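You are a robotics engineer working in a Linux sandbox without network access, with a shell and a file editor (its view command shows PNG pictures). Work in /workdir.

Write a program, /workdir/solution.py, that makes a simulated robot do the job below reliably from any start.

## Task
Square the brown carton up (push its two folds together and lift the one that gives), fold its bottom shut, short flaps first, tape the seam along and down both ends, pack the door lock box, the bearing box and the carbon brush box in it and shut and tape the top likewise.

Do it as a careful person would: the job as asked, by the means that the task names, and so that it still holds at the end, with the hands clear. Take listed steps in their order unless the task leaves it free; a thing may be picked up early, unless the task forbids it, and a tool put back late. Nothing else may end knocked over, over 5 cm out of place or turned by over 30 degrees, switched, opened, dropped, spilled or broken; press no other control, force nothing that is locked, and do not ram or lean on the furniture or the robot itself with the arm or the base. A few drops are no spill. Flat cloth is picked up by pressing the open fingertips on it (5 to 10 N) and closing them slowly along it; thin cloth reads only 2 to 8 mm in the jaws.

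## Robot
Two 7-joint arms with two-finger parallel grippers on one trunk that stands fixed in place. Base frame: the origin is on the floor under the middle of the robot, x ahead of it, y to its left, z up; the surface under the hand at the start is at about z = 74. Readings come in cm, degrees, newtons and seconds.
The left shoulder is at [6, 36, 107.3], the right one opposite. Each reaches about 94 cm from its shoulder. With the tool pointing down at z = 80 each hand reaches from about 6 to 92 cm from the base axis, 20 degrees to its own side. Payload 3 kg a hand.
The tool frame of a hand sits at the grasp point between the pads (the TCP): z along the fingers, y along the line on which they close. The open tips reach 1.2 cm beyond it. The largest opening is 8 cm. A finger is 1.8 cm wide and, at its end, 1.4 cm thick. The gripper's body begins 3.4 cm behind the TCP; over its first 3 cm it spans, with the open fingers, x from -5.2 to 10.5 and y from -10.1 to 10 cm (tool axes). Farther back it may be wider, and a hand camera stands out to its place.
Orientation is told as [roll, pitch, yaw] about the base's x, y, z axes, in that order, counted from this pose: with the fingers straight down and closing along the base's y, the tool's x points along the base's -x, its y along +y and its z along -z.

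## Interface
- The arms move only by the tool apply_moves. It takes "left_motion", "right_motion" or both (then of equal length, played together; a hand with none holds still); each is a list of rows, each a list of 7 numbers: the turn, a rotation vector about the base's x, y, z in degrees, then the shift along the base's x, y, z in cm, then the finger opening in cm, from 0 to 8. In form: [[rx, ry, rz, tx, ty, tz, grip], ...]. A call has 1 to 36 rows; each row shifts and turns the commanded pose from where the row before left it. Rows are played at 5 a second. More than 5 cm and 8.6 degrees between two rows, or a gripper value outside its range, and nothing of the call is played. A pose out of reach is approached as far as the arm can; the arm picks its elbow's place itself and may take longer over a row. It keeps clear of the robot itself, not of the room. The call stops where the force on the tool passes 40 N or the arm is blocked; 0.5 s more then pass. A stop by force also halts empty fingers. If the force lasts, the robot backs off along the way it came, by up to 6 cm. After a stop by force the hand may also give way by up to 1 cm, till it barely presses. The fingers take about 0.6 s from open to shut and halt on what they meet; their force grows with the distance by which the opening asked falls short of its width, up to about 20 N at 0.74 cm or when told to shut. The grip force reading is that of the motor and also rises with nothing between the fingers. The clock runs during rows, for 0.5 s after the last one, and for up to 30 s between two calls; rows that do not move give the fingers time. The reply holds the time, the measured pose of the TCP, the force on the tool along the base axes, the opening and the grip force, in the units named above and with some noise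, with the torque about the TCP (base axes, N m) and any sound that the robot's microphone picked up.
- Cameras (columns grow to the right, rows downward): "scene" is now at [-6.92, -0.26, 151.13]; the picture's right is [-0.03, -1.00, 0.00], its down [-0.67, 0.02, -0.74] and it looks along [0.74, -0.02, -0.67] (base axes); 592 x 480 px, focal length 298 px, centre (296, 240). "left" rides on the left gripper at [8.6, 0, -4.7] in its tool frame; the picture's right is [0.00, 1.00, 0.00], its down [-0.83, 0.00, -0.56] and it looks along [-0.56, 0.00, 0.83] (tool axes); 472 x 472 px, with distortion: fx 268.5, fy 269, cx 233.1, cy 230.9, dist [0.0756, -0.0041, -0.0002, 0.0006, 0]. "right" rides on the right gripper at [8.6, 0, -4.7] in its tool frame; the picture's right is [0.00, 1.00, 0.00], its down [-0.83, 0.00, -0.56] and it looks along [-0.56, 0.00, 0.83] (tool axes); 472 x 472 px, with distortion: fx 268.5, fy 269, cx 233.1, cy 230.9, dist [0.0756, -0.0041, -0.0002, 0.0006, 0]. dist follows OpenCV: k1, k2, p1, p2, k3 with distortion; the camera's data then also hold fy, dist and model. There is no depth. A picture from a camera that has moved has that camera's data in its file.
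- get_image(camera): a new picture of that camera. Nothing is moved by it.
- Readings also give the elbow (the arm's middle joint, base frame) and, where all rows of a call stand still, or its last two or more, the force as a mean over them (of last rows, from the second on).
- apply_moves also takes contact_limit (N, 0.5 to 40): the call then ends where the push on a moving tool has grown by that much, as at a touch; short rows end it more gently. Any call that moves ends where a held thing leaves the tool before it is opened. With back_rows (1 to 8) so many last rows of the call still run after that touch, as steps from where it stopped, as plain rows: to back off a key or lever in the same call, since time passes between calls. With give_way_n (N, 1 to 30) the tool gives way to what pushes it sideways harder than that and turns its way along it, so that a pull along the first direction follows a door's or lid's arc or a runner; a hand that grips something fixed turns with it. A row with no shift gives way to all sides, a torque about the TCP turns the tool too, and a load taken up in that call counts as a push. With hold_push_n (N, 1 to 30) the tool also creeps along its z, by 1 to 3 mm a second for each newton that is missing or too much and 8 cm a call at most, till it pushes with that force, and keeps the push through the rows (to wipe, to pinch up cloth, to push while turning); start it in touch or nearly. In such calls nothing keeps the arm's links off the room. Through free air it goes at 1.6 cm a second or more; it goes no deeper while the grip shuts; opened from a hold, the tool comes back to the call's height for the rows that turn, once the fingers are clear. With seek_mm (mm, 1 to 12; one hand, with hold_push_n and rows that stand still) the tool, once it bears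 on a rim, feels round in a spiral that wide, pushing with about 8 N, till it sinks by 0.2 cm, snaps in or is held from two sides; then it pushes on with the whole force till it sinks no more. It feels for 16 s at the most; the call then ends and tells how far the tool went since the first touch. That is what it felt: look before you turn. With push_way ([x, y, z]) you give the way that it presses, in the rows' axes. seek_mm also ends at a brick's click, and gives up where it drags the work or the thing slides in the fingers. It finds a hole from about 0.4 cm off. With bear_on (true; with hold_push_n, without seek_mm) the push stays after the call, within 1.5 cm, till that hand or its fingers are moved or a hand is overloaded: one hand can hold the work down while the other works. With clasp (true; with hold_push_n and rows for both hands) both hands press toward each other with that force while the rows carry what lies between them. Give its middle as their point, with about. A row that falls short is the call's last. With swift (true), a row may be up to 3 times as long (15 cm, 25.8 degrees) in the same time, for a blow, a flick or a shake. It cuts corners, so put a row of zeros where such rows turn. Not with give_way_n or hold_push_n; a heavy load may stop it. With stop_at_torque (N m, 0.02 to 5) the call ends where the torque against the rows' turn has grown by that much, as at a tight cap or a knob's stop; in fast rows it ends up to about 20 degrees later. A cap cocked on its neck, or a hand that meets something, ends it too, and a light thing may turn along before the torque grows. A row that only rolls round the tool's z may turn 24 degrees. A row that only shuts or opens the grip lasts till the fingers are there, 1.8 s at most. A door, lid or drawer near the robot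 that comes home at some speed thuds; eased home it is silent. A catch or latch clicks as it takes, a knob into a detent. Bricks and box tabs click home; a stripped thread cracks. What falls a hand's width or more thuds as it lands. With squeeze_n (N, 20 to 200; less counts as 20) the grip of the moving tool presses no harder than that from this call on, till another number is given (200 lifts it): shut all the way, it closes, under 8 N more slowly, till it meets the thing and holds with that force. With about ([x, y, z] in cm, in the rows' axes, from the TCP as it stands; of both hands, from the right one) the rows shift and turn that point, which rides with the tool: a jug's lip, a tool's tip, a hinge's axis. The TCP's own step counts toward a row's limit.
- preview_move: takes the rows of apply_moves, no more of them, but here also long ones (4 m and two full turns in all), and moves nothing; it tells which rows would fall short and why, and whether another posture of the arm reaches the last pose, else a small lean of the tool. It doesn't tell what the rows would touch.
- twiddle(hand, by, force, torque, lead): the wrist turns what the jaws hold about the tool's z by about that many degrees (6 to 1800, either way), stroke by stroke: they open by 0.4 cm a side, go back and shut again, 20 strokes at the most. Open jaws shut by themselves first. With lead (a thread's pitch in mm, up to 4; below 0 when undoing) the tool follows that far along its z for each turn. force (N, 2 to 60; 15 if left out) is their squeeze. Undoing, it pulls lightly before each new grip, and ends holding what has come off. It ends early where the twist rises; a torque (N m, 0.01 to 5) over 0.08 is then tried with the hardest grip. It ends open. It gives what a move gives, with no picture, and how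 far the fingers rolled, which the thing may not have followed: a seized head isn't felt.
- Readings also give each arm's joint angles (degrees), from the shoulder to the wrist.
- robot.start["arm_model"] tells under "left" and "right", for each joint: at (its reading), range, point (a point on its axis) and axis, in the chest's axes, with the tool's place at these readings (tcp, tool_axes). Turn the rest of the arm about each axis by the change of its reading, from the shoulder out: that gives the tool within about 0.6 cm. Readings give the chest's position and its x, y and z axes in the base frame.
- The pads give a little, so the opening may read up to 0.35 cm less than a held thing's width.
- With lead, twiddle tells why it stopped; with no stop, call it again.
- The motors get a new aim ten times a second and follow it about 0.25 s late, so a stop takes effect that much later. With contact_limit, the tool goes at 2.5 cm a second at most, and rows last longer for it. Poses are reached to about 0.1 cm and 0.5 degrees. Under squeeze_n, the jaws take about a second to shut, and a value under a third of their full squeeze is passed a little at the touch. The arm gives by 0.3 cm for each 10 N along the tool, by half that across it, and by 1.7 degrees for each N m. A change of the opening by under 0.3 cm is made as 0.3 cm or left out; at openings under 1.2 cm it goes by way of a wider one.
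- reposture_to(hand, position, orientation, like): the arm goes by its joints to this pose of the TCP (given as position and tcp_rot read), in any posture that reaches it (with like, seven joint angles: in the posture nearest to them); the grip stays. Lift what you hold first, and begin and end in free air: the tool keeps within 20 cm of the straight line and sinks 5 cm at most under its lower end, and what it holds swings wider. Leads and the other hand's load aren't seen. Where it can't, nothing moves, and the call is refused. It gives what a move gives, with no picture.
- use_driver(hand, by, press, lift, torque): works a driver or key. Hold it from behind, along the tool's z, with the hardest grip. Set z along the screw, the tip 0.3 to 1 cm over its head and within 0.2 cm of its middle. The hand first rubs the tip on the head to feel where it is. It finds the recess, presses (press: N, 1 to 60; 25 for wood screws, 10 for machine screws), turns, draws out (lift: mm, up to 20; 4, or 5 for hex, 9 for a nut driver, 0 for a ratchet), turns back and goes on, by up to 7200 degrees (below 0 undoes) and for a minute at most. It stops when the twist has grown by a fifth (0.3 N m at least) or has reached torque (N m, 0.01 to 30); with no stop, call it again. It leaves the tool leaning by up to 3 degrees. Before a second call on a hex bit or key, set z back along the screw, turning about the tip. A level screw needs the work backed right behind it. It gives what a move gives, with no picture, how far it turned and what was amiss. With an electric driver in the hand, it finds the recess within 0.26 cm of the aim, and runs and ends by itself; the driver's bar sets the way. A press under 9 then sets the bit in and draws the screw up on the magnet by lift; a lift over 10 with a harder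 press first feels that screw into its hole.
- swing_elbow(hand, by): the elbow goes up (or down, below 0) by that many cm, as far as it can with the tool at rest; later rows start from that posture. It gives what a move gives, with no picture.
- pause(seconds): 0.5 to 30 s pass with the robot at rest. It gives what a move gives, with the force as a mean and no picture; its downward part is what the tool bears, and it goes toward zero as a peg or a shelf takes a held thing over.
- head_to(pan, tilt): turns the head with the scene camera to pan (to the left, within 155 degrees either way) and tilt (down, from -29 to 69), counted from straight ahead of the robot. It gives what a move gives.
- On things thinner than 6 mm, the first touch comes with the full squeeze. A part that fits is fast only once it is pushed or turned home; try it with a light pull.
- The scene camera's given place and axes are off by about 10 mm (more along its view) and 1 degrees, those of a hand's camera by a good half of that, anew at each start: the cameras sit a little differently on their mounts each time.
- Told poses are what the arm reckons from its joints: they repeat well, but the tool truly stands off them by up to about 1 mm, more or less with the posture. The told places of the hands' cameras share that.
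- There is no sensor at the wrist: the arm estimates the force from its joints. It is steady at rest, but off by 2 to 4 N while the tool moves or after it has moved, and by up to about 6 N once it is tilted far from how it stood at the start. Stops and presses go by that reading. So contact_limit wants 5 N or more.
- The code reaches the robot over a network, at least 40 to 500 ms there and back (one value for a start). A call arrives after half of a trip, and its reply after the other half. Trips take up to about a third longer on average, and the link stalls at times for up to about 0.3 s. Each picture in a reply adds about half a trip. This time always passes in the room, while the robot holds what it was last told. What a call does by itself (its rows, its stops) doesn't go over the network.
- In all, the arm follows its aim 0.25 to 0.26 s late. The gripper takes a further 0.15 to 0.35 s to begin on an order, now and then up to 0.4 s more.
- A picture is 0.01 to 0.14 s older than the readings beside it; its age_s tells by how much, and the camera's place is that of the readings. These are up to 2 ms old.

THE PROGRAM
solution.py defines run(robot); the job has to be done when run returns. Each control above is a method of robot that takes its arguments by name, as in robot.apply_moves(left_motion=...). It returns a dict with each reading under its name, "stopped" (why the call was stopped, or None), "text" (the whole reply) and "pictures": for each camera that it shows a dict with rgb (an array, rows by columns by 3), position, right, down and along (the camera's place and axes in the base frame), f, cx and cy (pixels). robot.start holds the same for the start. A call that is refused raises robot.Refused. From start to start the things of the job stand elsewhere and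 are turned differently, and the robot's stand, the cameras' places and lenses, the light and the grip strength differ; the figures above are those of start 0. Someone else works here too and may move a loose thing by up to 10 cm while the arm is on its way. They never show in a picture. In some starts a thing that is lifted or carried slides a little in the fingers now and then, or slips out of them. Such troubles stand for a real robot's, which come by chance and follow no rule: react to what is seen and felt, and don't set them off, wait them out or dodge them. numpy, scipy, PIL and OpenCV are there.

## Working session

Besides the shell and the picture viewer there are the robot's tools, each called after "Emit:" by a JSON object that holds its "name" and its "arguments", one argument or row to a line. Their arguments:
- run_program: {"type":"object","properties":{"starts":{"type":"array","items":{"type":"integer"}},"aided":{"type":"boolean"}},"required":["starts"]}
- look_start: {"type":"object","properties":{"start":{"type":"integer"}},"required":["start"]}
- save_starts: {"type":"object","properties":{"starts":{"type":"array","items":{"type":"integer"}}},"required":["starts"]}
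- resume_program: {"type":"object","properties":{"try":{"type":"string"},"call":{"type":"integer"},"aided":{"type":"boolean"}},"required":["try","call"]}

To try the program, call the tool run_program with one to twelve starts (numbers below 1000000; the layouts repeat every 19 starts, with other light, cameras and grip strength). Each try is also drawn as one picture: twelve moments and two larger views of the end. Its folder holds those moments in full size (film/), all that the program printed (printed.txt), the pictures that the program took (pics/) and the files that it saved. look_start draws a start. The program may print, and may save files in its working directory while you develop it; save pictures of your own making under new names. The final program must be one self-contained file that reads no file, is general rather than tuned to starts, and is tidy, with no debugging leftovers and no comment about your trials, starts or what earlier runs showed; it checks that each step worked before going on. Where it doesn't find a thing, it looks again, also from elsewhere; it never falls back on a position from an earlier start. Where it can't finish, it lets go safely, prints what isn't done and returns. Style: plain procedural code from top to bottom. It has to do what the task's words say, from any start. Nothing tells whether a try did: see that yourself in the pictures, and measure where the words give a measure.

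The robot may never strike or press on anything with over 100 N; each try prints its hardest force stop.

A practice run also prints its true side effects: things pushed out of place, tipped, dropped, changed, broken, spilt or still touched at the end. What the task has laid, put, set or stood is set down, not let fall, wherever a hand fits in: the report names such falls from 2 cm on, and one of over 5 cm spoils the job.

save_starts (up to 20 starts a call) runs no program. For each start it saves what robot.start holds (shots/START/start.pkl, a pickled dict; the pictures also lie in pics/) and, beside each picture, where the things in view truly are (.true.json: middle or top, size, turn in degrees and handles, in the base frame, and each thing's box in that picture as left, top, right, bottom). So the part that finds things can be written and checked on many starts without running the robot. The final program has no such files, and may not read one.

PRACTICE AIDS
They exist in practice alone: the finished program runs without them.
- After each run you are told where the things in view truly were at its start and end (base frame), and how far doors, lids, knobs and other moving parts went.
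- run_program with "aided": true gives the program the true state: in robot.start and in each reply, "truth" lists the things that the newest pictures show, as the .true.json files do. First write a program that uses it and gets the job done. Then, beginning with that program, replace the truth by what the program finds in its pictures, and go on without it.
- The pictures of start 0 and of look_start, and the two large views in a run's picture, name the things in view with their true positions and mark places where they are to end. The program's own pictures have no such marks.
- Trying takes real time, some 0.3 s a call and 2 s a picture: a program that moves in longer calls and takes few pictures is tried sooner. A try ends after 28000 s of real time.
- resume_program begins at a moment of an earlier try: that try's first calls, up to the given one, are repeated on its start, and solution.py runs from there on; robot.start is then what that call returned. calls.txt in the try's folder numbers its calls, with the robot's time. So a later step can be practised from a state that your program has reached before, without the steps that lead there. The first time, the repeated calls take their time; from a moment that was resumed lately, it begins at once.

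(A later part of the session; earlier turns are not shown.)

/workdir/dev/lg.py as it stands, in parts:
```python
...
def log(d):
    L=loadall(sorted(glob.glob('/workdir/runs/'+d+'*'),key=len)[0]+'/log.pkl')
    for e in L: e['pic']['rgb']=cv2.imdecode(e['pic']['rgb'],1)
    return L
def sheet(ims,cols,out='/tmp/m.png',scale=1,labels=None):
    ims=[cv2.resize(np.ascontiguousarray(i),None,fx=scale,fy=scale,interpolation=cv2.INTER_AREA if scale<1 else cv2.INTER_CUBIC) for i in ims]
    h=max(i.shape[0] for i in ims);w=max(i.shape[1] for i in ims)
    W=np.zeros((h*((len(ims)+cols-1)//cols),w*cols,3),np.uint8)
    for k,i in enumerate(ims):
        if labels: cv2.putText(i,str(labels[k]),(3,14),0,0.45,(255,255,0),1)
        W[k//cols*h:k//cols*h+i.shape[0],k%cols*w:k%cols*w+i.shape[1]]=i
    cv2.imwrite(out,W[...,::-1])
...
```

```bash
cd /workdir/runs; echo ---20; awk '/^# 8/,0' 040_start20/debug.txt | grep -v '^      c' | cut -c1-200 | head -30; grep '^spot' 040_start20/debug.txt | cut -c1-400; echo ---60; awk '/^# 5/,0' 040_start60/debug.txt | cut -c1-190 | head -50; grep '^spot' 040_start60/debug.txt | cut -c1-100
```

```text
---20
# 8 pack the boxes call 211 t 467.1
  see find door lock box [58.2 29.1] -0.3 share 1.00 [] moved [-0.  -0.1] ERR [-0.08 -0.07] -0.3 
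  see find door lock box [58.2 29.1] -0.1 share 1.00 [] moved [ 0. -0.] ERR [-0.06 -0.08] -0.1 
  see still_at door lock box [58.2 29. ] -0.0 share 1.00 [] moved [-0.1 -0.1] ERR [-0.13 -0.16] -0.0 
  seat door lock box 0.221 0.876
  see find door lock box [58.2 29.2] -0.1 share 0.99 [] moved [-0.  -0.1] ERR [-0.07 -0.14] -0.1 
  see find door lock box [58.2 29.2] 0.1 share 0.99 [] moved [0. 0.] ERR [-0.07 -0.14] 0.1 
  see still_at door lock box [58.1 29.1] -0.0 share 1.00 [] moved [-0.1 -0. ] ERR [-0.18 -0.19] -0.0 
  seat door lock box 0.226 0.858
  see find door lock box [58.3 29.1] -0.2 share 1.00 [] moved [ 0.  -0.1] ERR [-0.04 -0.08] -0.2 
  see find door lock box [58.2 29.1] -0.2 share 0.97 [] moved [-0. -0.] ERR [-0.05 -0.09] -0.2 
  see still_at door lock box [58.2 29. ] -0.0 share 1.00 [] moved [-0.  -0.1] ERR [-0.06 -0.16] -0.0 
  seat door lock box 0.225 0.839
  see find door lock box [58.3 29.1] -0.8 share 1.00 [] moved [ 0.  -0.1] ERR [-0.05 -0.15] -0.8 
  see find door lock box [58.3 29.2] -0.5 share 1.00 [] moved [0. 0.] ERR [-0.02 -0.14] -0.5 
  see still_at door lock box [58.2 29.1] -0.4 share 1.00 [] moved [-0.1 -0. ] ERR [-0.08 -0.19] -0.4 
  seat door lock box 0.228 0.846
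NOT DONE: pack the boxes - Trouble('the door lock box is not in the carton') | line ['pack_boxes:1195', 'pack:807']
trouble t550 | l [58.2, 29.3, 88.8] F[1, 0, 0] w6.88 q[-13, 14, 20, 132, -8, 35, 13] | r [44.0, -44.9, 108.0] F[1, -1, 2] w7.96 q[-66, -42, 46, 144, 30, 71, -39] 
spot (array([64.25, -9.75,  0.  ]), 0.0) 51.75 34.25 {'door lock box': ((array([69.80261716,  0.31291731,  0.        ]), -33.43670626789254), (9.2, 5.2, 4.0)), 'bearing box': ((array([81.57509814, -3.99453551,  0.        ]), -12.22767693254834), (5.2, 5.2, 2.0)), 'carbon brush box': ((array([77.72670618, 13.32919967,  0.        ]), 95.17111903059751), (7.5, 4.0, 2.6)), 'carton': ((array([ 75.02904
---60
# 5 tape the bottom call 99 t 257.5
      c100 apply t262.5 | l [58.0, -14.9, 101.9] F[1, 1, -1] w6.99 | r [54.7, -28.9, 120.8] F[1, 0, -1] w8.0  
      c101 apply t266.9 | l [58.0, -15.1, 92.8] F[-1, -1, 17] w6.86 | r [54.6, -28.9, 120.8] F[0, 1, -1] w8.0  
      c102 apply t268.4 | l [58.0, -15.1, 92.8] F[0, -2, 17] w6.86 | r [54.8, -28.9, 120.8] F[0, 0, 0] w8.0  
  see fit carton [ 64.6 -15. ] -0.4 share 0.70 [ 0  0 -2 -2  3] moved [ 0.1 -0.1] ERR [-0.07 -0.03] -0.4 babof=90 batf=0 baw=93 fbof=90 ftf=1 lbof=90 ltf=0 lw=87 rbof=90
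      c104 apply t272.6 | l [58.0, -15.1, 92.8] F[0, -1, 16] w6.88 | r [64.1, -55.6, 104.6] F[-1, 1, 0] w8.0  
  see find tape gun [ 67.5 -59.3] 12.1 share 0.79 [] moved [0.2 0.1] ERR [0.08 0.12] 0.1 
      c106 apply t276.1 | l [58.0, -15.0, 92.8] F[0, -1, 17] w6.89 | r [67.5, -59.3, 84.9] F[0, 0, 0] w5.01  
  see still_at tape gun [ 67.4 -59.3] 12.2 share 0.71 [] moved [-0.  0.] ERR [0.07 0.14] 0.2 
      c108 apply t278.2 | l [58.0, -15.1, 92.8] F[-1, -1, 17] w6.89 | r [67.4, -59.3, 78.9] F[0, 1, 0] w5.01  
      c109 apply t280.4 | l [58.0, -15.1, 92.8] F[-1, -1, 17] w6.89 | r [67.5, -59.3, 75.9] F[0, 0, -1] w5.01  
      c110 apply t282.4 | l [58.0, -15.1, 92.8] F[-1, -1, 17] w6.89 | r [67.5, -59.3, 75.9] F[0, 0, -1] w2.18  
      c111 pause t283.8 | l [58.0, -15.1, 92.8] F[-1, 0, 17] w6.89 | r [67.5, -59.3, 75.9] F[-2, 0, 2] w2.18  
      c113 apply t286.6 | l [58.0, -15.1, 92.8] F[-1, 0, 17] w6.9 | r [67.4, -59.3, 80.4] F[-1, 1, -5] w2.18  
  seat tape gun 0.725 0.997
      c115 apply t290.6 | l [58.0, -15.1, 92.8] F[-1, -1, 17] w6.92 | r [60.1, -59.3, 100.0] F[0, 0, -6] w2.18  
      c116 apply t295.3 | l [58.0, -15.1, 92.8] F[0, -1, 16] w6.92 | r [64.6, -39.0, 114.7] F[-2, 1, -5] w2.18  
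      c117 apply t297.9 | l [58.0, -15.1, 93.2] F[1, 0, 7] w7.01 | r [75.5, -27.0, 113.8] F[-1, 2, -1] w0.0  stopped in row 6 (right hand): the held thing left the tool; the commanded pose i
stopped in row 6 (right hand): the held thing left the tool; the commanded pose is now the measured one
      c118 apply t302.1 | l [58.0, -15.1, 93.2] F[0, -1, 8] w7.01 | r [75.4, -48.9, 123.8] F[-1, 1, 0] w0.0  
      c119 apply t303.7 | l [58.0, -15.0, 102.7] F[2, 1, -1] w6.99 | r [75.5, -49.0, 123.7] F[-1, 0, -1] w0.0  
      c120 apply t309.6 | l [58.1, -15.1, 102.8] F[3, 1, -1] w6.99 | r [67.4, -59.3, 80.3] F[0, 0, -1] w0.0  
      c121 apply t313.0 | l [58.1, -15.1, 102.8] F[2, 0, -1] w6.99 | r [67.4, -59.4, 75.8] F[0, 2, 0] w0.0  
      c122 apply t316.4 | l [58.1, -15.1, 102.7] F[2, 1, -1] w6.99 | r [67.4, -59.4, 87.7] F[0, 1, -1] w5.01  
      c123 apply t320.4 | l [54.7, -1.0, 120.8] F[1, 0, -1] w8.0 | r [54.8, -28.9, 120.7] F[0, 1, 0] w8.0  
  see fit carton [ 64.5 -15. ] -0.4 share 0.82 [ 0  0 -2 -2  3] moved [-0.  0.] ERR [-0.1   0.02] -0.4 babof=53 baw=93 fbof=53 ftf=1 lbof=90 lw=87 rbof=90
  see fit carton [ 64.5 -15. ] -0.3 share 0.91 [ 0  0 14  3  3] moved [-0.1  0. ] ERR [-0.13  0.03] -0.3 babof=53 baw=93 fbof=53 ftf=1 lbof=90 lw=87 rbof=90
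      c126 apply t324.9 | l [54.7, -1.0, 120.8] F[2, 0, 0] w8.0 | r [44.4, -16.6, 102.2] F[0, 1, 0] w8.0  
tape [ 3.  3.  8. 20. 21. 13. 18. 15.  3. 25.  2.  3.  2.]
      c128 apply t328.9 | l [44.0, 35.0, 108.0] F[3, 0, -1] w8.0 | r [44.4, -16.6, 102.2] F[1, 1, -1] w8.0  
      c129 apply t333.9 | l [44.0, 34.9, 108.0] F[2, 1, -1] w8.0 | r [77.3, -20.3, 106.5] F[0, 0, 0] w8.0  
      c131 apply t338.5 | l [44.0, 35.0, 108.0] F[2, 0, 1] w8.0 | r [56.5, -21.7, 122.1] F[1, 0, -1] w8.0  
      c132 repos t341.5 | l [44.0, 35.0, 108.0] F[2, 1, 0] w8.0 | r [56.6, -21.7, 122.1] F[0, 0, -1] w8.0  
   elbow right [-67.7, -32.0, 64.7, 106.6, 32.2, 85.2, -47.6] [-8.1, -10.1, 21.2, 108.1, 5.9, 77.1, -28.1] [8.39, -33.31, 139.79] 341.5
      c133 apply t346.1 | l [58.0, -14.9, 101.9] F[1, 0, 0] w6.99 | r [56.5, -21.7, 122.1] F[1, 0, 0] w8.0  
      c134 apply t350.4 | l [58.0, -15.0, 92.9] F[1, 2, 18] w6.89 | r [56.5, -21.7, 122.2] F[1, 0, 0] w8.0  
      c135 apply t352.4 | l [58.0, -15.0, 92.8] F[0, 2, 19] w6.9 | r [54.7, -29.0, 120.8] F[0, 0, 0] w8.0  
  see fit carton [ 64.6 -15. ] -0.4 share 0.70 [ 0  0 -1 -2  3] moved [ 0.1 -0. ] ERR [-0.05  0.01] -0.4 babof=90 batf=0 baw=93 fbof=90 ftf=1 lbof=90 ltf=0 lw=87 rbof=90
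      c137 apply t356.5 | l [58.0, -15.0, 92.9] F[0, 2, 18] w6.92 | r [64.3, -55.6, 104.4] F[0, 0, -1] w8.0  
  see find tape gun [ 81.2 -48.7] 39.5 share 0.09 [] moved [13.7 10.6] ERR [-10.49  -9.04] -0.5 
      c139 apply t359.2 | l [58.0, -15.0, 92.8] F[0, 2, 19] w6.92 | r [62.0, -54.8, 110.0] F[1, 1, 0] w8.0  
  see find tape gun [ 85.8 -39.3] 13.6 share 0.18 [] moved [18.4 20. ] ERR [-5.84  0.31] -26.4 
      c141 apply t362.6 | l [58.0, -15.0, 92.8] F[0, 1, 19] w6.92 | r [62.6, -49.6, 115.4] F[0, -1, 0] w8.0  
  see find tape gun [ 86.9 -39.6] 21.2 share 0.16 [] moved [19.5 19.7] ERR [-4.73  0.05] -18.8 
      c143 apply t366.6 | l [58.0, -15.0, 92.8] F[0, 2, 19] w6.92 | r [59.4, -59.2, 115.5] F[0, 0, 0] w8.0  
  see find tape gun [ 93.8 -32.8] 37.1 share 0.26 [] moved [26.3 26.5]  
NOT DONE: tape the bottom - Trouble('the tape gun is not to be seen') | line ['tape_shut:1119', 'take_gun:1022', 'find_gun:549', 'find:529']
trouble t367 | l [58.0, -15.0, 92.8] F[0, 2, 19] w6.92 q[-78, -59, 118, 103, 37, 22, 35] | r [59.4, -59.2, 115.5] F[0, 0, 0] w8.0 q[-23, 4, 0, 102, 0, 75, -35] 
spot (array([ 64.25, -14.75,   0.  ]), 0.0) 51.75 29.25 {'door lock box': ((array([66.75703119, -6.9
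```

```bash
cd /workdir/runs; echo ---24; awk '/^# 5/,0' 040_start24/debug.txt | cut -c1-170 | grep -v '^\(third\|beside\|corner\|in \|near wall\|cut\|far wall\)' | head -90; grep -h '^tape' -A1 040_*/debug.txt | grep -v '^      c'; grep -h seat 040_*/debug.txt | sort | awk '{print $2,$(NF-1),$NF}' | tr '\n' ';'
```

```text
---24
# 5 tape the bottom call 106 t 241.6
      c107 apply t245.7 | l [57.8, -5.6, 101.9] F[0, 0, 2] w6.99 | r [54.6, -19.8, 120.8] F[0, 1, 0] w8.0  
      c108 apply t249.8 | l [57.8, -5.7, 92.8] F[1, 0, 19] w6.76 | r [54.5, -19.8, 120.8] F[1, 0, -1] w8.0  
      c109 apply t251.1 | l [57.8, -5.7, 92.8] F[1, 0, 18] w6.76 | r [54.6, -19.6, 120.8] F[1, 0, 0] w8.0  
  see fit carton [64.5 -5.6] -0.2 share 0.70 [ 0  0 -1 -2  3] moved [ 0.1 -0. ] ERR [-0.13  0.26] -0.2 babof=90 batf=0 baw=93 fbof=90 ftf=1 lbof=90 ltf=0 lw=87 rbof=90
      c111 apply t254.4 | l [57.8, -5.7, 92.8] F[1, 0, 18] w6.78 | r [64.4, -46.7, 104.3] F[-1, 0, -1] w8.0  
  see find tape gun [ 67.1 -49.3] 0.5 share 0.95 [] moved [-0.3 -0.1] ERR [-0.19 -0.12] 0.5 
      c113 apply t256.8 | l [57.8, -5.7, 92.8] F[2, -1, 17] w6.78 | r [67.1, -49.2, 85.0] F[0, 1, 0] w5.0  
  see still_at tape gun [ 66.7 -49.4] 0.2 share 0.74 [] moved [-0.4 -0.1] ERR [-0.6 -0.2] 0.2 
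      c115 apply t258.3 | l [57.8, -5.7, 92.8] F[0, 0, 18] w6.8 | r [67.2, -49.3, 79.1] F[-1, 1, 0] w5.0  
      c116 apply t260.2 | l [57.7, -5.7, 92.8] F[1, 0, 18] w6.8 | r [67.1, -49.3, 75.9] F[-1, 0, 0] w5.0  
      c117 apply t262.1 | l [57.8, -5.7, 92.8] F[1, 0, 18] w6.8 | r [67.2, -49.2, 76.0] F[-3, 0, 2] w2.21  
      c118 pause t263.2 | l [57.7, -5.7, 92.8] F[1, 0, 18] w6.8 | r [67.2, -49.2, 76.0] F[-1, -1, 1] w2.21  
      c120 apply t265.3 | l [57.8, -5.7, 92.8] F[0, 0, 19] w6.8 | r [67.2, -49.3, 80.4] F[0, 1, -6] w2.18  
  seat tape gun 0.842 0.362
the tape gun slid in the fingers
      c122 apply t267.5 | l [57.8, -5.7, 93.2] F[0, 0, 9] w6.93 | r [67.2, -49.3, 79.2] F[-2, 1, 0] w2.18  stopped in row 6 (right hand): the force on the tool changed by
      c123 apply t270.4 | l [57.8, -5.7, 93.2] F[1, 0, 9] w6.93 | r [67.1, -49.2, 91.2] F[0, 0, -1] w5.0  
      c124 apply t272.2 | l [57.8, -5.7, 93.2] F[0, 0, 9] w6.93 | r [64.1, -46.8, 104.5] F[0, 0, -1] w7.98  
  see find tape gun [ 66.9 -49.4] 0.6 share 0.95 [] moved [-0.3 -0.1] ERR [-0.15 -0.09] 0.6 
      c126 apply t274.7 | l [57.8, -5.7, 93.2] F[1, 0, 9] w6.95 | r [66.9, -49.4, 84.8] F[0, 0, -2] w5.0  
  see still_at tape gun [ 66.4 -49.5] 0.1 share 0.79 [] moved [-0.4 -0.1] ERR [-0.56 -0.16] 0.1 
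      c128 apply t276.2 | l [57.8, -5.7, 93.2] F[-1, 0, 9] w6.95 | r [66.9, -49.4, 78.9] F[0, -1, 0] w5.0  
      c129 apply t278.1 | l [57.8, -5.7, 93.2] F[0, 0, 10] w6.95 | r [67.0, -49.4, 75.9] F[0, 0, 1] w5.0  
      c130 apply t279.9 | l [57.8, -5.7, 93.2] F[0, 0, 9] w6.95 | r [66.9, -49.4, 75.8] F[2, 0, 0] w2.21  
      c131 pause t281.1 | l [57.8, -5.7, 93.2] F[0, 0, 9] w6.95 | r [66.9, -49.4, 75.9] F[1, 0, -1] w2.21  
      c133 apply t283.2 | l [57.8, -5.7, 93.2] F[1, 0, 8] w6.95 | r [66.9, -49.4, 80.3] F[0, 0, -4] w2.21  
  seat tape gun 0.841 0.997
      c135 apply t286.3 | l [57.8, -5.8, 93.1] F[0, -1, 8] w6.95 | r [60.2, -49.4, 99.9] F[0, 0, -4] w2.21  
      c136 apply t290.6 | l [57.8, -5.8, 93.2] F[-1, -1, 9] w6.95 | r [64.6, -29.6, 114.6] F[1, 0, -6] w2.21  
      c137 apply t293.5 | l [57.8, -5.8, 93.2] F[-1, -1, 9] w6.95 | r [77.0, -4.8, 113.1] F[0, -1, -5] w2.21  
  seat tape gun 0.841 0.991
      c139 apply t296.0 | l [57.8, -5.8, 93.1] F[-1, -1, 9] w6.95 | r [77.6, -4.7, 104.3] F[1, -1, -6] w2.21  
      c140 apply t297.7 | l [57.8, -5.8, 93.1] F[-1, -1, 9] w6.95 | r [75.3, -4.8, 104.4] F[5, 0, -5] w2.27 rip 
      c141 apply t302.2 | l [57.8, -5.8, 93.1] F[-2, 0, 9] w6.95 | r [74.1, -4.7, 112.0] F[0, 0, -6] w2.21 rip 
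      c142 apply t305.3 | l [57.8, -5.7, 92.9] F[-1, -1, 2] w6.99 | r [74.2, -4.8, 110.8] F[2, 0, -4] w2.21 rip stopped in row 12 (right hand): the force on the tool chan
touch 1.1334670290027162
      c143 apply t306.2 | l [57.7, -5.7, 93.1] F[0, -1, 0] w6.99 | r [74.1, -4.8, 110.8] F[1, 0, -4] w2.21  
      c144 apply t311.7 | l [57.7, -5.7, 93.2] F[0, -2, 0] w6.99 | r [63.2, -4.7, 109.9] F[3, -1, 2] w2.27  
      c145 apply t316.9 | l [63.6, 0.4, 94.9] F[-1, 0, -1] w8.0 | r [63.1, -4.7, 109.9] F[2, 0, 1] w2.27  
      c146 apply t318.8 | l [63.6, 0.4, 92.8] F[-4, 0, 19] w8.0 | r [63.1, -4.7, 109.8] F[3, 0, 0] w2.27  
      c147 apply t326.7 | l [63.6, 0.4, 92.8] F[-4, 0, 19] w8.0 | r [40.5, -4.7, 105.4] F[0, 0, 2] w2.31 rip, rip, rip, rip 
      c148 apply t329.6 | l [63.6, 0.4, 92.8] F[-3, -1, 19] w8.0 | r [36.6, -4.6, 99.9] F[0, 0, 1] w2.48 rip, rip 
      c149 apply t331.1 | l [63.6, 0.4, 92.8] F[-4, -1, 19] w8.0 | r [38.2, -4.6, 99.8] F[-2, 0, 0] w2.5 rip 
      c150 apply t333.6 | l [63.6, 0.4, 92.8] F[-3, -1, 19] w8.0 | r [38.5, -4.6, 95.5] F[-2, 1, 3] w3.04 rip 
      c151 apply t335.5 | l [63.6, 0.4, 92.8] F[-3, 0, 19] w8.0 | r [43.6, -4.6, 101.0] F[0, 0, 4] w3.38 rip 
      c152 apply t336.8 | l [63.6, 0.4, 92.8] F[-2, -1, 19] w8.0 | r [45.3, -4.6, 102.0] F[-2, 1, 8] w3.49  
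      c153 apply t337.9 | l [63.6, 0.4, 92.8] F[-2, 0, 19] w8.0 | r [47.1, -4.6, 102.9] F[-2, 0, 8] w3.67 rip 
      c154 apply t341.1 | l [63.6, 0.4, 92.8] F[-3, -1, 19] w8.0 | r [39.2, -4.6, 100.6] F[-1, 1, 0] w3.57 rip, rip 
      c155 apply t344.0 | l [63.6, 0.4, 92.8] F[-3, 0, 20] w8.0 | r [39.1, -26.6, 109.6] F[0, 0, -5] w2.73 snap 
      c156 apply t346.0 | l [63.6, 8.6, 102.9] F[-1, 0, 0] w8.0 | r [39.1, -26.6, 109.6] F[1, 0, -6] w2.73  
      c157 apply t351.9 | l [63.6, 8.6, 102.8] F[0, 0, -1] w8.0 | r [66.7, -49.4, 80.4] F[0, -1, -4] w2.71  
      c158 apply t354.9 | l [63.6, 8.6, 102.9] F[0, 0, -1] w8.0 | r [66.8, -49.4, 76.0] F[-1, 0, 2] w2.69  
      c159 apply t358.9 | l [63.6, 8.6, 102.8] F[-1, -1, 0] w8.0 | r [66.7, -49.4, 87.8] F[0, 0, -2] w4.98  
      c160 apply t363.1 | l [54.8, 8.2, 120.9] F[0, -1, 0] w8.0 | r [54.7, -19.6, 120.9] F[0, 1, -1] w7.98  
  see fit carton [58.9 -4.8] -7.9 share 0.94 [ 0  0 -9 -7  2] moved [-5.6  0.8] ERR [0.01 0.19] 0.1 babof=90 batf=0 baw=93 fbof=89 ftf=1 lbof=90 ltf=0 lw=87 rbof=90 rw=87
  see fit carton [58.8 -4.8] -7.8 share 0.89 [ 0  0  6 -1  2] moved [-5.7  0.8] ERR [-0.06  0.2 ] 0.2 babof=90 batf=0 baw=93 fbof=89 ftf=1 lbof=90 ltf=0 lw=87 rbof=90 rw=
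      c163 apply t366.9 | l [54.8, 8.2, 120.9] F[0, -1, 0] w8.0 | r [38.8, -3.8, 102.2] F[-2, 0, -1] w7.98  
tape [ 2. 35. 64. 65. 62. 65. 66. 54. 61. 59. 14.  7.  3.]
      c165 apply t369.9 | l [43.9, 35.0, 107.9] F[0, 0, 1] w8.0 | r [38.8, -3.8, 102.2] F[-1, 0, -1] w7.98  
      c166 apply t374.4 | l [44.0, 35.0, 107.9] F[0, 0, 0] w8.0 | r [70.8, -11.9, 106.4] F[0, 1, -1] w7.98  
      c168 apply t378.3 | l [44.0, 35.0, 107.9] F[1, -1, 1] w8.0 | r [50.1, -10.4, 122.2] F[0, 0, -2] w7.98  
      c169 apply t381.6 | l [52.4, -3.9, 101.9] F[0, -1, 1] w6.99 | r [50.1, -10.3, 122.3] F[0, 0, -2] w7.98  
      c170 apply t385.7 | l [52.4, -4.0, 92.8] F[-1, 1, 25] w6.97 | r [50.0, -10.4, 122.3] F[0, 0, -1] w7.98  
      c171 apply t388.3 | l [52.4, -4.0, 92.8] F[-2, 1, 26] w6.97 | r [49.2, -18.8, 120.7] F[-1, 0, 0] w7.98  
  see fit carton [58.9 -4.8] -7.7 share 0.68 [ 0  0 -6 -7  2] moved [0.  0.1] ERR [0.04 0.39] 0.3 babof=90 batf=-1 baw=93 fbof=89 ftf=2 lbof=90 ltf=0 lw=87 rbof=90 rw=87
      c173 apply t391.6 | l [52.4, -4.0, 92.8] F[-1, 0, 25] w6.97 | r [63.9, -46.8, 104.5] F[-1, 1, -1] w7.98  
  see find tape gun [ 67.7 -49.3] 14.3 share 0.87 [] moved [0.9 0.1] ERR [-0.18 -0.17] 0.3 
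      c175 apply t394.3 | l [52.4, -4.0, 92.8] F[-1, 0, 25] w6.97 | r [67.8, -49.2, 84.9] F[0, 1, -1] w4.98  
  see still_at tape gun [ 67.4 -49.4] 13.8 share 0.73 [] moved [-0.3 -0.2] ERR [-0.5  -0.35] -0.2 
      c177 apply t395.7 | l [52.4, -4.0, 92.8] F[-2, 0, 27] w6.97 | r [67.8, -49.3, 79.0] F[0, 0, 0] w4.98  
      c178 apply t397.6 | l [52.4, -4.0, 92.8] F[-1, 0, 26] w6.97 | r [67.8, -49.3, 75.9] F[0, 2, -2] w4.98  
      c179 apply t399.3 | l [52.4, -4.0, 92.8] F[-1, 0, 26] w6.97 | r [67.8, -49.2, 76.0] F[1, 1, 1] w2.21  
      c180 pause t400.5 | l [52.4, -4.0, 92.8] F[-1, 0, 26] w6.97 | r [67.8, -49.2, 76.0] F[1, 1, 1] w2.21  
      c182 apply t402.6 | l [52.4, -4.0, 92.8] F[-1, 0, 26] w6.97 | r [67.8, -49.3, 80.4] F[0, 0, -4] w2.21  
  seat tape gun 0.836 0.956
      c184 apply t405.2 | l [52.4, -4.0, 92.8] F[0, 0, 25] w6.97 | r [60.0, -49.3, 100.0] F[0, 0, -6] w2.21  
      c185 apply t409.1 | l [52.4, -4.0, 92.8] F[-1, 0, 26] w6.97 | r [55.9, -28.6, 114.8] F[0, -1, -6] w2.21  
      c186 apply t412.8 | l [52.4, -4.0, 92.8] F[-1, 0, 26] w6.97 | r [71.4, -5.5, 113.2] F[0, -2, -5] w2.21  
  seat tape gun 0.836 0.965
      c188 apply t414.7 | l [52.4, -4.0, 92.8] F[0, 1, 26] w6.97 | r [72.0, -5.6, 104.4] F[0, -1, -5] w2.21  
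      c189 apply t416.4 | l [52.4, -4.0, 92.8] F[-1, 0, 26] w6.97 | r [69.7, -5.4, 104.4] F[5, -1, -6] w2.25 rip 
      c190 apply t421.6 | l [52.4, -4.0, 92.8] F[0, 0, 26] w6.97 | r [68.6, -5.1, 112.2] F[1, 0, -5] w2.21 rip 
      c191 apply t425.0 | l [52.4, -4.0, 92.9] F[0, 0, 4] w6.99 | r [68.6, -5.0, 110.7] F[2, 0, -3] w2.21 rip stopped in row 14 (right hand): the force on the tool change
touch 1.0234670290027168
      c192 apply t426.1 | l [52.4, -4.1, 92.8] F[-2, 0, 26] w6.99 | r [68.6, -5.1, 110.7] F[1, 0, -3] w2.21  
      c193 apply t431.6 | l [52.4, -4.1, 92.8] F[0, -1, 26] w6.99 | r [57.6, -3.7, 109.8] F[0, 1, 1] w2.31 rip, rip 
      c194 apply t436.9 | l [58.8, 1.4, 94.8] F[0, -1, 0] w8.0 | r [57.6, -3.7, 109.8] F[-1, 0, 4] w2.29  
      c195 apply t438.8 | l [58.9, 1.3, 92.8] F[-4, -1, 22] w8.0 | r [57.6, -3.6, 109.8] F[1, 1, 5] w2.29  
      c196 apply t446.7 | l [58.9, 1.4, 92.8] F[-4, 0, 22] w8.0 | r [35.4, -0.6, 105.3] F[1, 0, -6] w2.21 rip, rip, rip, rip 
tape [64. 63. 60. 59. 58. 54. 56. 55. 58. 55. 63. 56. 60.]
--
tape [ 2. 35. 64. 65. 62. 65. 66. 54. 61. 59. 14.  7.  3.]
--
tape [69. 68. 66. 68. 64. 65. 62. 63. 64. 61. 60. 54. 58.]
--
tape [71. 69. 65. 69. 64. 62. 62. 62. 61. 58. 75. 70. 70.]
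--
tape [ 3.  7.  8.  4. 23. 10.  4.  5.  9.  3.  4.  3.  3.]
--
tape [64. 66. 66. 66. 61. 59. 61. 63. 65. 65. 65. 59. 64.]
--
tape [68. 63. 61. 64. 63. 57. 57. 60. 57. 63. 64. 59. 68.]
--
tape [66. 64. 65. 64. 61. 59. 59. 63. 61. 59. 56. 56. 60.]
--
tape [65. 65. 65. 64. 59. 55. 59. 59. 59. 59. 62. 55. 55.]
--
tape [ 3.  3.  8. 20. 21. 13. 18. 15.  3. 25.  2.  3.  2.]
bearing 0.094 0.958;bearing 0.097 0.983;bearing 0.105 0.889;bearing 0.132 0.938;bearing 0.134 0.945;bearing 0.134 0.993;bearing 0.143 0.979;bearing 0.143 0.989;carbon 0.114 0.989;carbon 0.116 0.988;carbon 0.122 0.996;carbon 0.124 0.985;carbon 0.149 0.99;carbon 0.153 0.996;carbon 0.155 0.993;carbon 0.165 0.994;carbon 0.166 0.991;carbon 0.168 0.989;door 0.199 0.993;door 0.216 0.993;door 0.216 0.995;door 0.221 0.876;door 0.225 0.839;door 0.226 0.858;door 0.227 0.967;door 0.228 0.846;door 0.263 0.997;door 0.267 0.999;door 0.297 0.997;door 0.315 0.992;door 0.342 0.993;tape 0.725 0.997;tape 0.735 0.964;tape 0.735 0.997;tape 0.742 0.994;tape 0.742 0.997;tape 0.752 0.988;tape 0.752 0.997;tape 0.786 0.982;tape 0.786 0.997;tape 0.796 0.98;tape 0.796 0.996;tape 0.816 0.971;tape 0.816 0.98;tape 0.819 0.973;tape 0.819 0.977;tape 0.82 0.972;tape 0.82 0.983;tape 0.836 0.956;tape 0.836 0.965;tape 0.841 0.991;tape 0.841 0.997;tape 0.842 0.362;
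```

```bash
cd /workdir/runs; grep -B22 -A12 '^the tape did not' 040_start45/debug.txt | cut -c1-170; grep -B6 -A6 'slipped' 040_start6/debug.txt | cut -c1-190 | sed 's/| r \[.*w[0-9.]* //'; cat 040_start60/printed.txt | tail -5;  sed -n 115,120p 040_start60/calls.txt | cut -c1-300
```

```text
      c127 apply t288.7 | l [57.8, -5.8, 101.9] F[-1, 0, 2] w6.97 | r [54.5, -19.9, 120.8] F[2, 0, 0] w7.97  
      c128 apply t292.9 | l [57.8, -5.9, 92.8] F[0, 0, 22] w6.76 | r [54.5, -19.9, 120.8] F[1, -1, 1] w7.97  
      c129 apply t294.4 | l [57.8, -5.9, 92.8] F[0, 0, 21] w6.76 | r [54.7, -19.8, 120.8] F[0, -3, 0] w7.97  
  see fit carton [64.4 -5.8] -0.6 share 0.70 [ 0  0 -2 -1  3] moved [-0.1 -0. ] ERR [-0.    0.16] -0.6 babof=90 batf=0 baw=93 fbof=90 ftf=1 lbof=90 ltf=0 lw=87 rbof=90
      c131 apply t298.1 | l [57.8, -5.9, 92.8] F[0, -2, 21] w6.76 | r [75.1, -54.6, 104.5] F[1, -2, -1] w7.97  
  see find tape gun [ 78.5 -58.4] 22.2 share 0.86 [] moved [-0.2 -0. ] ERR [-0.25  0.04] -0.8 
      c133 apply t301.5 | l [57.8, -5.9, 92.8] F[1, -2, 21] w6.79 | r [78.5, -58.4, 85.0] F[2, -1, 0] w4.96  
  see still_at tape gun [ 78.3 -58.6] 22.5 share 0.71 [] moved [-0.2 -0.3] ERR [-0.44 -0.21] -0.5 
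      c135 apply t303.2 | l [57.8, -5.9, 92.8] F[-1, -1, 22] w6.79 | r [78.4, -58.4, 79.0] F[1, 0, 1] w4.96  
      c136 apply t305.2 | l [57.8, -5.9, 92.8] F[0, -1, 21] w6.79 | r [78.4, -58.4, 75.9] F[0, -1, 3] w4.96  
      c137 apply t307.0 | l [57.8, -5.9, 92.8] F[0, -1, 21] w6.79 | r [78.4, -58.4, 76.0] F[1, -1, 1] w2.2  
      c138 pause t308.3 | l [57.8, -5.9, 92.8] F[0, -2, 21] w6.79 | r [78.4, -58.4, 76.0] F[2, 0, 1] w2.2  
      c140 apply t310.6 | l [57.8, -5.9, 92.8] F[0, 0, 22] w6.79 | r [78.5, -58.4, 80.4] F[1, 0, -4] w2.2  
  seat tape gun 0.82 0.983
      c142 apply t314.6 | l [57.8, -5.9, 92.8] F[0, -1, 22] w6.79 | r [60.1, -58.4, 100.0] F[1, -1, -4] w2.2  
      c143 apply t319.3 | l [57.8, -5.9, 92.8] F[0, -1, 21] w6.82 | r [64.2, -30.0, 114.8] F[0, -1, -4] w2.2  
      c144 apply t322.3 | l [57.8, -5.9, 92.8] F[-1, 0, 21] w6.82 | r [76.8, -5.1, 113.1] F[1, 0, -4] w2.2  
  seat tape gun 0.82 0.972
      c146 apply t324.4 | l [57.8, -5.9, 92.8] F[-1, 0, 21] w6.82 | r [77.4, -5.1, 104.5] F[1, 0, -4] w2.2  
      c147 apply t326.2 | l [57.8, -5.9, 92.8] F[-1, 0, 21] w6.82 | r [75.1, -5.2, 104.5] F[6, 0, -5] w2.26  
      c148 apply t327.2 | l [57.8, -5.9, 92.8] F[-1, 0, 21] w6.82 | r [74.5, -5.2, 104.5] F[7, 1, -3] w2.33  
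      c149 apply t328.2 | l [57.8, -5.9, 92.8] F[-1, 0, 21] w6.82 | r [74.0, -5.1, 104.5] F[8, 1, -3] w2.39  
the tape did not stick
      c150 apply t332.2 | l [57.8, -5.9, 92.8] F[-1, 0, 21] w6.85 | r [73.7, -27.0, 114.4] F[1, 0, -4] w2.2  
      c151 apply t333.6 | l [57.9, -5.8, 101.7] F[-1, 0, 0] w6.97 | r [73.8, -27.0, 114.4] F[0, 0, -4] w2.2  
      c152 apply t339.9 | l [57.9, -5.8, 101.8] F[0, 0, 1] w6.97 | r [78.5, -58.5, 80.6] F[1, 0, -3] w2.2  
      c153 apply t343.1 | l [57.9, -5.8, 101.8] F[-1, 0, 1] w6.97 | r [78.5, -58.5, 76.2] F[1, -1, 1] w2.2  
      c154 apply t346.1 | l [57.9, -5.8, 101.8] F[-1, 0, 1] w6.97 | r [78.4, -58.4, 87.9] F[1, 0, 0] w4.99  
      c155 apply t350.4 | l [54.6, 8.2, 120.8] F[-1, 0, 1] w7.97 | r [54.6, -19.8, 120.9] F[0, -1, 0] w8.0  
  see fit carton [64.4 -5.8] -0.4 share 0.83 [ 0  0 -1 -2  2] moved [0. 0.] ERR [0.03 0.05] 0.6 babof=53 baw=93 fbof=53 ftf=-0 lbof=90 lw=87 rbof=90
  see fit carton [64.4 -5.8] -0.5 share 0.90 [ 0  0 13  4  3] moved [0. 0.] ERR [0.01 0.06] 0.5 babof=53 baw=93 fbof=53 ftf=-0 lbof=90 lw=87 rbof=90
      c158 apply t354.2 | l [54.6, 8.2, 120.8] F[0, 0, 2] w7.97 | r [44.3, -7.4, 102.2] F[0, -2, 2] w8.0  
tape [ 3.  7.  8.  4. 23. 10.  4.  5.  9.  3.  4.  3.  3.]
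      c160 apply t357.5 | l [44.0, 35.0, 108.0] F[0, 0, 2] w7.97 | r [44.3, -7.4, 102.2] F[1, 0, 1] w8.0  
      c161 apply t362.1 | l [44.0, 34.9, 108.0] F[1, 0, 2] w7.97 | r [77.2, -11.1, 106.4] F[0, 0, 0] w8.0  
      c17 apply t24.3 | l [73.6, 17.4, 78.8] F[-1, 0, 1] w6.61  
      c18 apply t26.1 | l [73.6, 17.4, 75.8] F[0, 0, 1] w6.61  
      c19 apply t28.2 | l [73.6, 17.4, 75.8] F[1, 0, 0] w3.88  
      c21 apply t30.0 | l [73.6, 17.4, 80.2] F[0, 0, 0] w3.88  
  seat carbon brush box 0.165 0.994
      c23 apply t32.3 | l [69.7, 22.1, 80.4] F[2, 1, 1] w0.0 7 (left hand): the held thing left the tool; the commanded pose is no
the carbon brush box slipped from the fingers
      c24 apply t35.3 | l [69.7, 22.2, 92.4] F[0, 1, 1] w4.97  
      c25 apply t37.6 | l [67.0, 22.6, 96.2] F[0, 0, 0] w7.98  
  see find carbon brush box [70.9 20.6] -40.6 share 0.99 [] moved [ 1.2 -1.5] ERR [0.01 0.1 ] -0.6 
      c27 apply t39.8 | l [70.9, 20.7, 83.7] F[0, 0, 1] w6.58  
  see still_at carbon brush box [71.  20.6] -40.5 share 1.00 [] moved [ 0.1 -0. ] ERR [0.08 0.08] -0.5 
      c29 apply t41.2 | l [70.9, 20.6, 78.7] F[0, 1, 2] w6.58  
--
      c62 apply t95.0 | l [75.3, 3.1, 78.7] F[1, 0, 0] w7.94  
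      c63 apply t96.8 | l [75.3, 3.1, 75.6] F[0, 1, 1] w7.94  
      c64 apply t98.5 | l [75.3, 3.0, 75.7] F[-1, 1, 1] w5.14  
      c66 apply t100.3 | l [75.2, 3.1, 80.2] F[0, 1, -1] w5.14  
  seat bearing box 0.143 0.979
      c68 apply t102.7 | l [70.9, 19.3, 80.4] F[1, 0, -1] w0.0 8 (left hand): the held thing left the tool; the commanded pose is no
the bearing box slipped from the fingers
      c69 apply t105.7 | l [70.9, 19.3, 92.3] F[0, 0, 0] w4.93  
      c70 apply t107.2 | l [68.2, 20.0, 96.0] F[0, 0, 2] w7.94  
  see find bearing box [72.2 14.2] -279.1 share 0.98 [] moved [ 1.3 -5.1] ERR [-0.03  0.06] -1.1 
      c72 apply t109.0 | l [72.2, 14.1, 83.8] F[1, 0, 1] w7.94  
  see still_at bearing box [72.  14.2] -279.0 share 0.98 [] moved [-0.1  0.1] ERR [-0.16  0.11] -1.0 
      c74 apply t110.3 | l [72.2, 14.1, 78.7] F[0, 0, 0] w7.94  
      c75 apply t112.1 | l [72.2, 14.2, 75.7] F[1, 1, 0] w7.94  
      c76 apply t114.3 | l [72.2, 14.2, 75.7] F[1, 1, 1] w5.18  
      c78 apply t116.1 | l [72.2, 14.2, 79.4] F[0, 0, 0] w0.0 5 (left hand): the held thing left the tool; the commanded pose is now
the bearing box slipped from the fingers
      c79 apply t119.1 | l [72.2, 14.1, 91.4] F[0, 0, 0] w5.04  
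      c80 apply t120.5 | l [69.6, 15.1, 95.9] F[0, 0, 0] w8.01  
  see find bearing box [72.1 14.3] -279.5 share 0.99 [] moved [-0.   0.1] ERR [-0.07  0.16] -0.5 
      c82 apply t122.4 | l [72.2, 14.3, 83.6] F[-1, 0, 1] w8.01  
  see still_at bearing box [72.1 14.2] -279.6 share 0.96 [] moved [-0.  -0.1] ERR [-0.08  0.08] -0.6 
      c84 apply t123.6 | l [72.2, 14.3, 78.7] F[0, 0, 0] w8.01  
NOT DONE: tape the bottom - Trouble('the tape gun is not to be seen') | line ['tape_shut:1119', 'take_gun:1022', 'find_gun:549', 'find:529']
115 290.6 s apply_moves
116 295.3 s apply_moves
117 297.9 s apply_moves
118 302.1 s apply_moves
119 303.7 s apply_moves
120 309.6 s apply_moves
```

View /workdir/runs/040_start60/film.png

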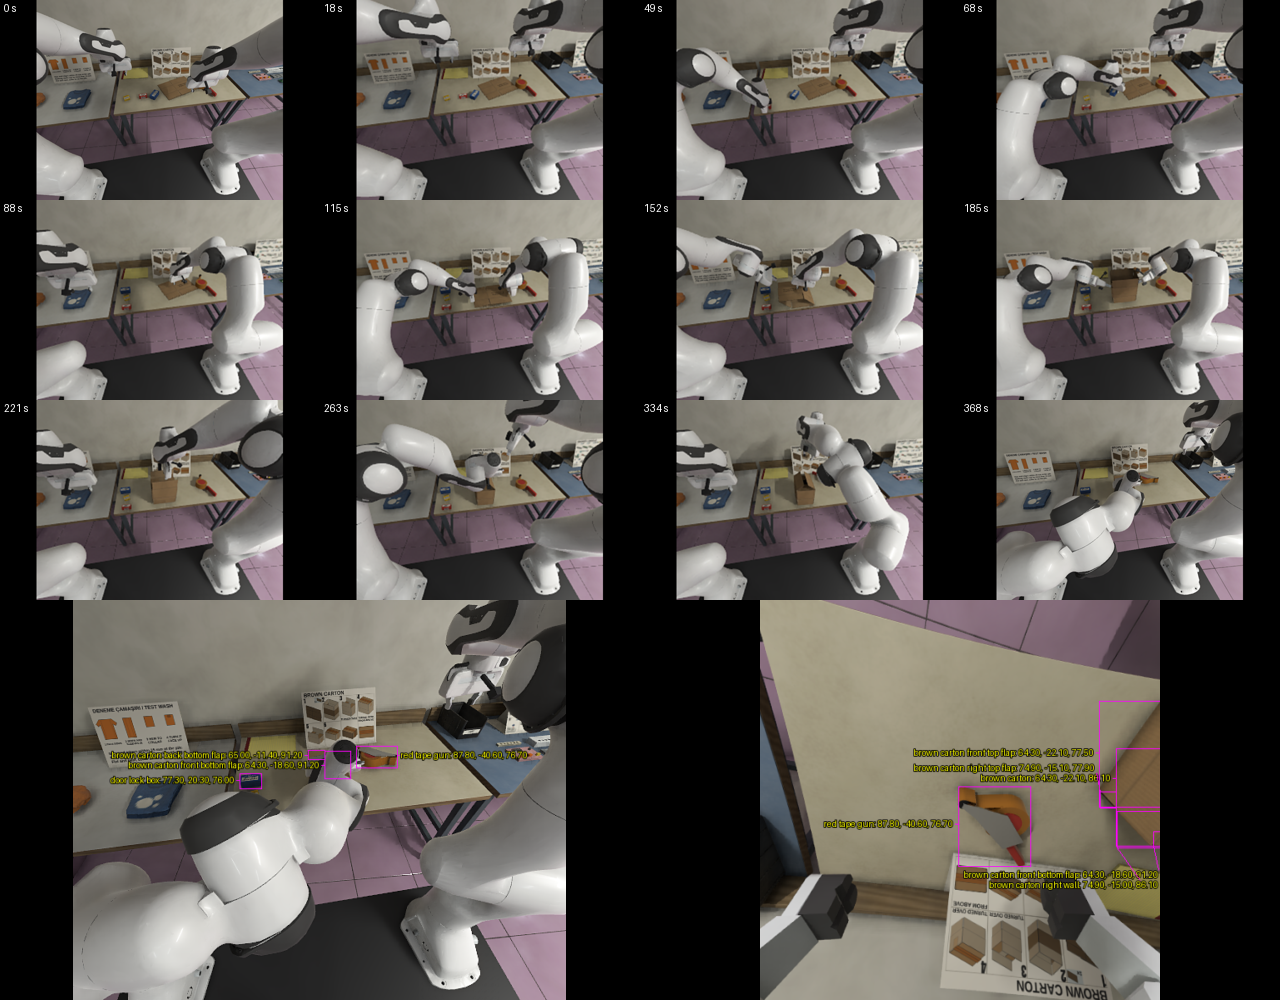

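```bash
cd /workdir/runs; for d in 040_start{20,40,24,45,6}; do echo $d; grep -v '^      c' $d/debug.txt | grep -E 'see find tape|^touch|^(far wall|third|corner|in |near wall|cut)|did not' | sed -E 's/\| l [^|]*\|//; s/q\[[^]]*\]//; s/see find tape gun//; s/share.*ERR/ERR/' | cut -c1-110; done
```

```text
040_start20
   [ 78.8 -59.4] 25.8 ERR [ 0.09 -0.12] -0.2 
far wall t290  r [75.3, -9.1, 104.5] F[5, 3, -6] w2.23  rip
touch 0.9034670290027265
third t305  r [63.4, -8.9, 109.8] F[2, 1, 6] w2.2  rip, rip, rip
corner t322  r [36.9, -8.5, 99.6] F[0, 2, -3] w2.2  rip, rip, rip, rip
in t324  r [38.4, -8.5, 99.6] F[-8, 2, -5] w2.2  rip
near wall t326  r [38.6, -8.5, 95.2] F[-9, 1, -3] w2.21  rip
cut t329  r [45.3, -8.7, 101.5] F[-6, 2, -4] w2.23  snap
040_start40
   [ 78.4 -50.3] 11.1 ERR [-0.38 -0.13] 0.1 
far wall t290  r [75.2, -5.3, 104.5] F[5, -2, -4] w2.24  rip
touch 1.3434670290027242
third t304  r [63.0, -5.2, 110.2] F[0, -3, 4] w2.2  rip, rip
corner t322  r [36.4, -4.8, 99.9] F[0, -2, -5] w2.18  rip, rip, rip, rip
in t324  r [37.9, -4.8, 99.9] F[-8, -2, -6] w2.2  rip
near wall t326  r [38.2, -4.8, 95.5] F[-7, -2, -3] w2.24  rip
cut t330  r [45.0, -4.9, 102.0] F[-5, -2, -4] w2.24  snap
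   [ 78.5 -50.3] 11.3 ERR [-0.26 -0.3 ] -0.7 
far wall t707  r [75.0, -5.2, 97.5] F[5, -2, -5] w2.22  rip
touch 1.303467029002718
third t721  r [62.5, -5.0, 103.4] F[3, -3, 6] w2.2  rip, rip
corner t739  r [36.0, -5.1, 93.0] F[-1, -3, -5] w2.18  rip, rip, rip, rip
in t740  r [37.5, -5.0, 93.0] F[-9, -4, -5] w2.2  rip
near wall t743  r [37.8, -5.1, 88.5] F[-7, -3, -4] w2.24  rip, snap, rip
cut t745  r [43.0, -5.0, 94.0] F[-3, -5, -4] w2.24  snap
   [ 78.5 -50.4] 10.7 ERR [-0.3  -0.28] -0.3 
040_start24
   [ 67.1 -49.3] 0.5 ERR [-0.19 -0.12] 0.5 
   [ 66.9 -49.4] 0.6 ERR [-0.15 -0.09] 0.6 
far wall t298  r [75.3, -4.8, 104.4] F[5, 0, -5] w2.27  rip
touch 1.1334670290027162
third t312  r [63.2, -4.7, 109.9] F[3, -1, 2] w2.27  
corner t330  r [36.6, -4.6, 99.9] F[0, 0, 1] w2.48  rip, rip, rip, riprip, rip
in t331  r [38.2, -4.6, 99.8] F[-2, 0, 0] w2.5  rip
near wall t334  r [38.5, -4.6, 95.5] F[-2, 1, 3] w3.04  rip
cut t338  r [47.1, -4.6, 102.9] F[-2, 0, 8] w3.67  rip
   [ 67.7 -49.3] 14.3 ERR [-0.18 -0.17] 0.3 
far wall t416  r [69.7, -5.4, 104.4] F[5, -1, -6] w2.25  rip
touch 1.0234670290027168
third t432  r [57.6, -3.7, 109.8] F[0, 1, 1] w2.31  rip, rip
corner t450  r [31.6, -0.1, 99.7] F[1, -1, -6] w2.21  rip, rip, rip, rip
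in t451  r [33.2, -0.4, 99.7] F[-6, 0, -7] w2.29  rip
near wall t454  r [33.4, -0.3, 95.3] F[-5, -1, -6] w2.31  rip
cut t458  r [41.4, -1.2, 102.7] F[-13, 2, 5] w2.39  
040_start45
   [ 78.5 -58.4] 22.2 ERR [-0.25  0.04] -0.8 
the tape did not stick
   [ 78.8 -58.1] 21.9 ERR [-0.26  0.25] -0.1 
far wall t407  r [75.1, -4.8, 104.5] F[6, 0, -5] w2.26  rip
touch 1.053467029002718
third t422  r [63.0, -5.0, 109.9] F[3, 1, 4] w2.23  rip, rip, rip
corner t440  r [36.6, -4.6, 99.7] F[0, 1, -3] w2.2  rip, rip, rip, rip
in t442  r [38.1, -4.6, 99.7] F[-3, 0, -5] w2.26  rip
near wall t445  r [38.4, -4.6, 95.3] F[-4, 1, -2] w2.33  
cut t449  r [46.6, -4.6, 102.7] F[-11, 2, 5] w2.39  
   [ 78.5 -57.9] 21.8 ERR [-0.28  0.14] -0.2 
far wall t852  r [74.7, -4.9, 97.5] F[7, 0, -5] w2.26  rip
touch 1.293467029002727
third t867  r [62.4, -4.7, 103.3] F[4, 0, 3] w2.2  rip, rip, rip
corner t885  r [35.9, -4.2, 93.0] F[0, 1, -3] w2.2  rip, rip, rip, rip
in t887  r [37.5, -4.3, 93.0] F[-5, 1, -4] w2.26  rip
near wall t889  r [37.8, -4.4, 88.5] F[-3, 0, -2] w2.29  rip, snap, rip
cut t891  r [43.0, -4.5, 94.0] F[0, 1, -4] w2.29  snap
   [ 78.5 -57.6] 21.3 ERR [-0.24  0.08] -0.7 
040_start6
   [ 89.3 -57.5] 3.5 ERR [ 0.21 -0.08] 0.5 
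   [ 82.8 -55.9] 3.5 ERR [-0.03 -0.1 ] -0.5 
far wall t349  r [82.8, -5.5, 104.5] F[8, -1, -6] w2.2  rip
touch 0.8734670290027253
third t364  r [70.7, -5.2, 109.9] F[3, 0, 5] w2.2  rip, rip, rip
corner t381  r [44.4, -5.3, 99.7] F[0, 0, -4] w2.2  rip, rip, rip, rip
in t382  r [45.7, -5.3, 99.6] F[-10, 1, -5] w2.2  rip
near wall t385  r [46.0, -5.2, 95.2] F[-9, 0, -2] w2.2  rip
cut t388  r [52.7, -5.2, 101.6] F[-8, 0, -2] w2.2  snap
   [ 82.7 -56.1] 3.1 ERR [-0.06 -0.21] 0.1 
far wall t751  r [82.1, -5.2, 97.4] F[9, 0, -6] w2.2  rip
touch 0.8334670290027191
third t765  r [70.2, -5.3, 103.0] F[3, 0, 6] w2.2  rip, rip, rip
corner t782  r [43.8, -5.2, 92.7] F[1, 0, -4] w2.2  rip, rip, rip, rip
in t784  r [45.1, -5.2, 92.6] F[-11, 0, -6] w2.2  rip
near wall t786  r [45.4, -5.2, 88.2] F[-9, -1, -2] w2.24  rip, snap, rip
cut t788  r [50.6, -5.3, 93.5] F[-5, 0, -8] w2.24  snap
   [ 82.9 -56.3] 2.6 ERR [-0.05 -0.02] 0.6 
   [ 89.5 -57.5] 3.7 ERR [0.09 0.  ] 0.7 
```

```bash
cd /workdir/dev; python - <<'E'
from lg import *
ims=[];lab=[]
for d in ('040_start20','040_start40','040_start45','040_start6'):
    L=log(d)
    for i,e in enumerate(L):
        if e['tag']=='tape far':
            for k in (L[i-1],e): ims.append(k['pic']['rgb'][20:310,90:380]);lab.append(d[4:]+' %d'%e['rim'])
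sheet(ims,6,scale=0.85,labels=lab)
E
```

```text
(no output)
```

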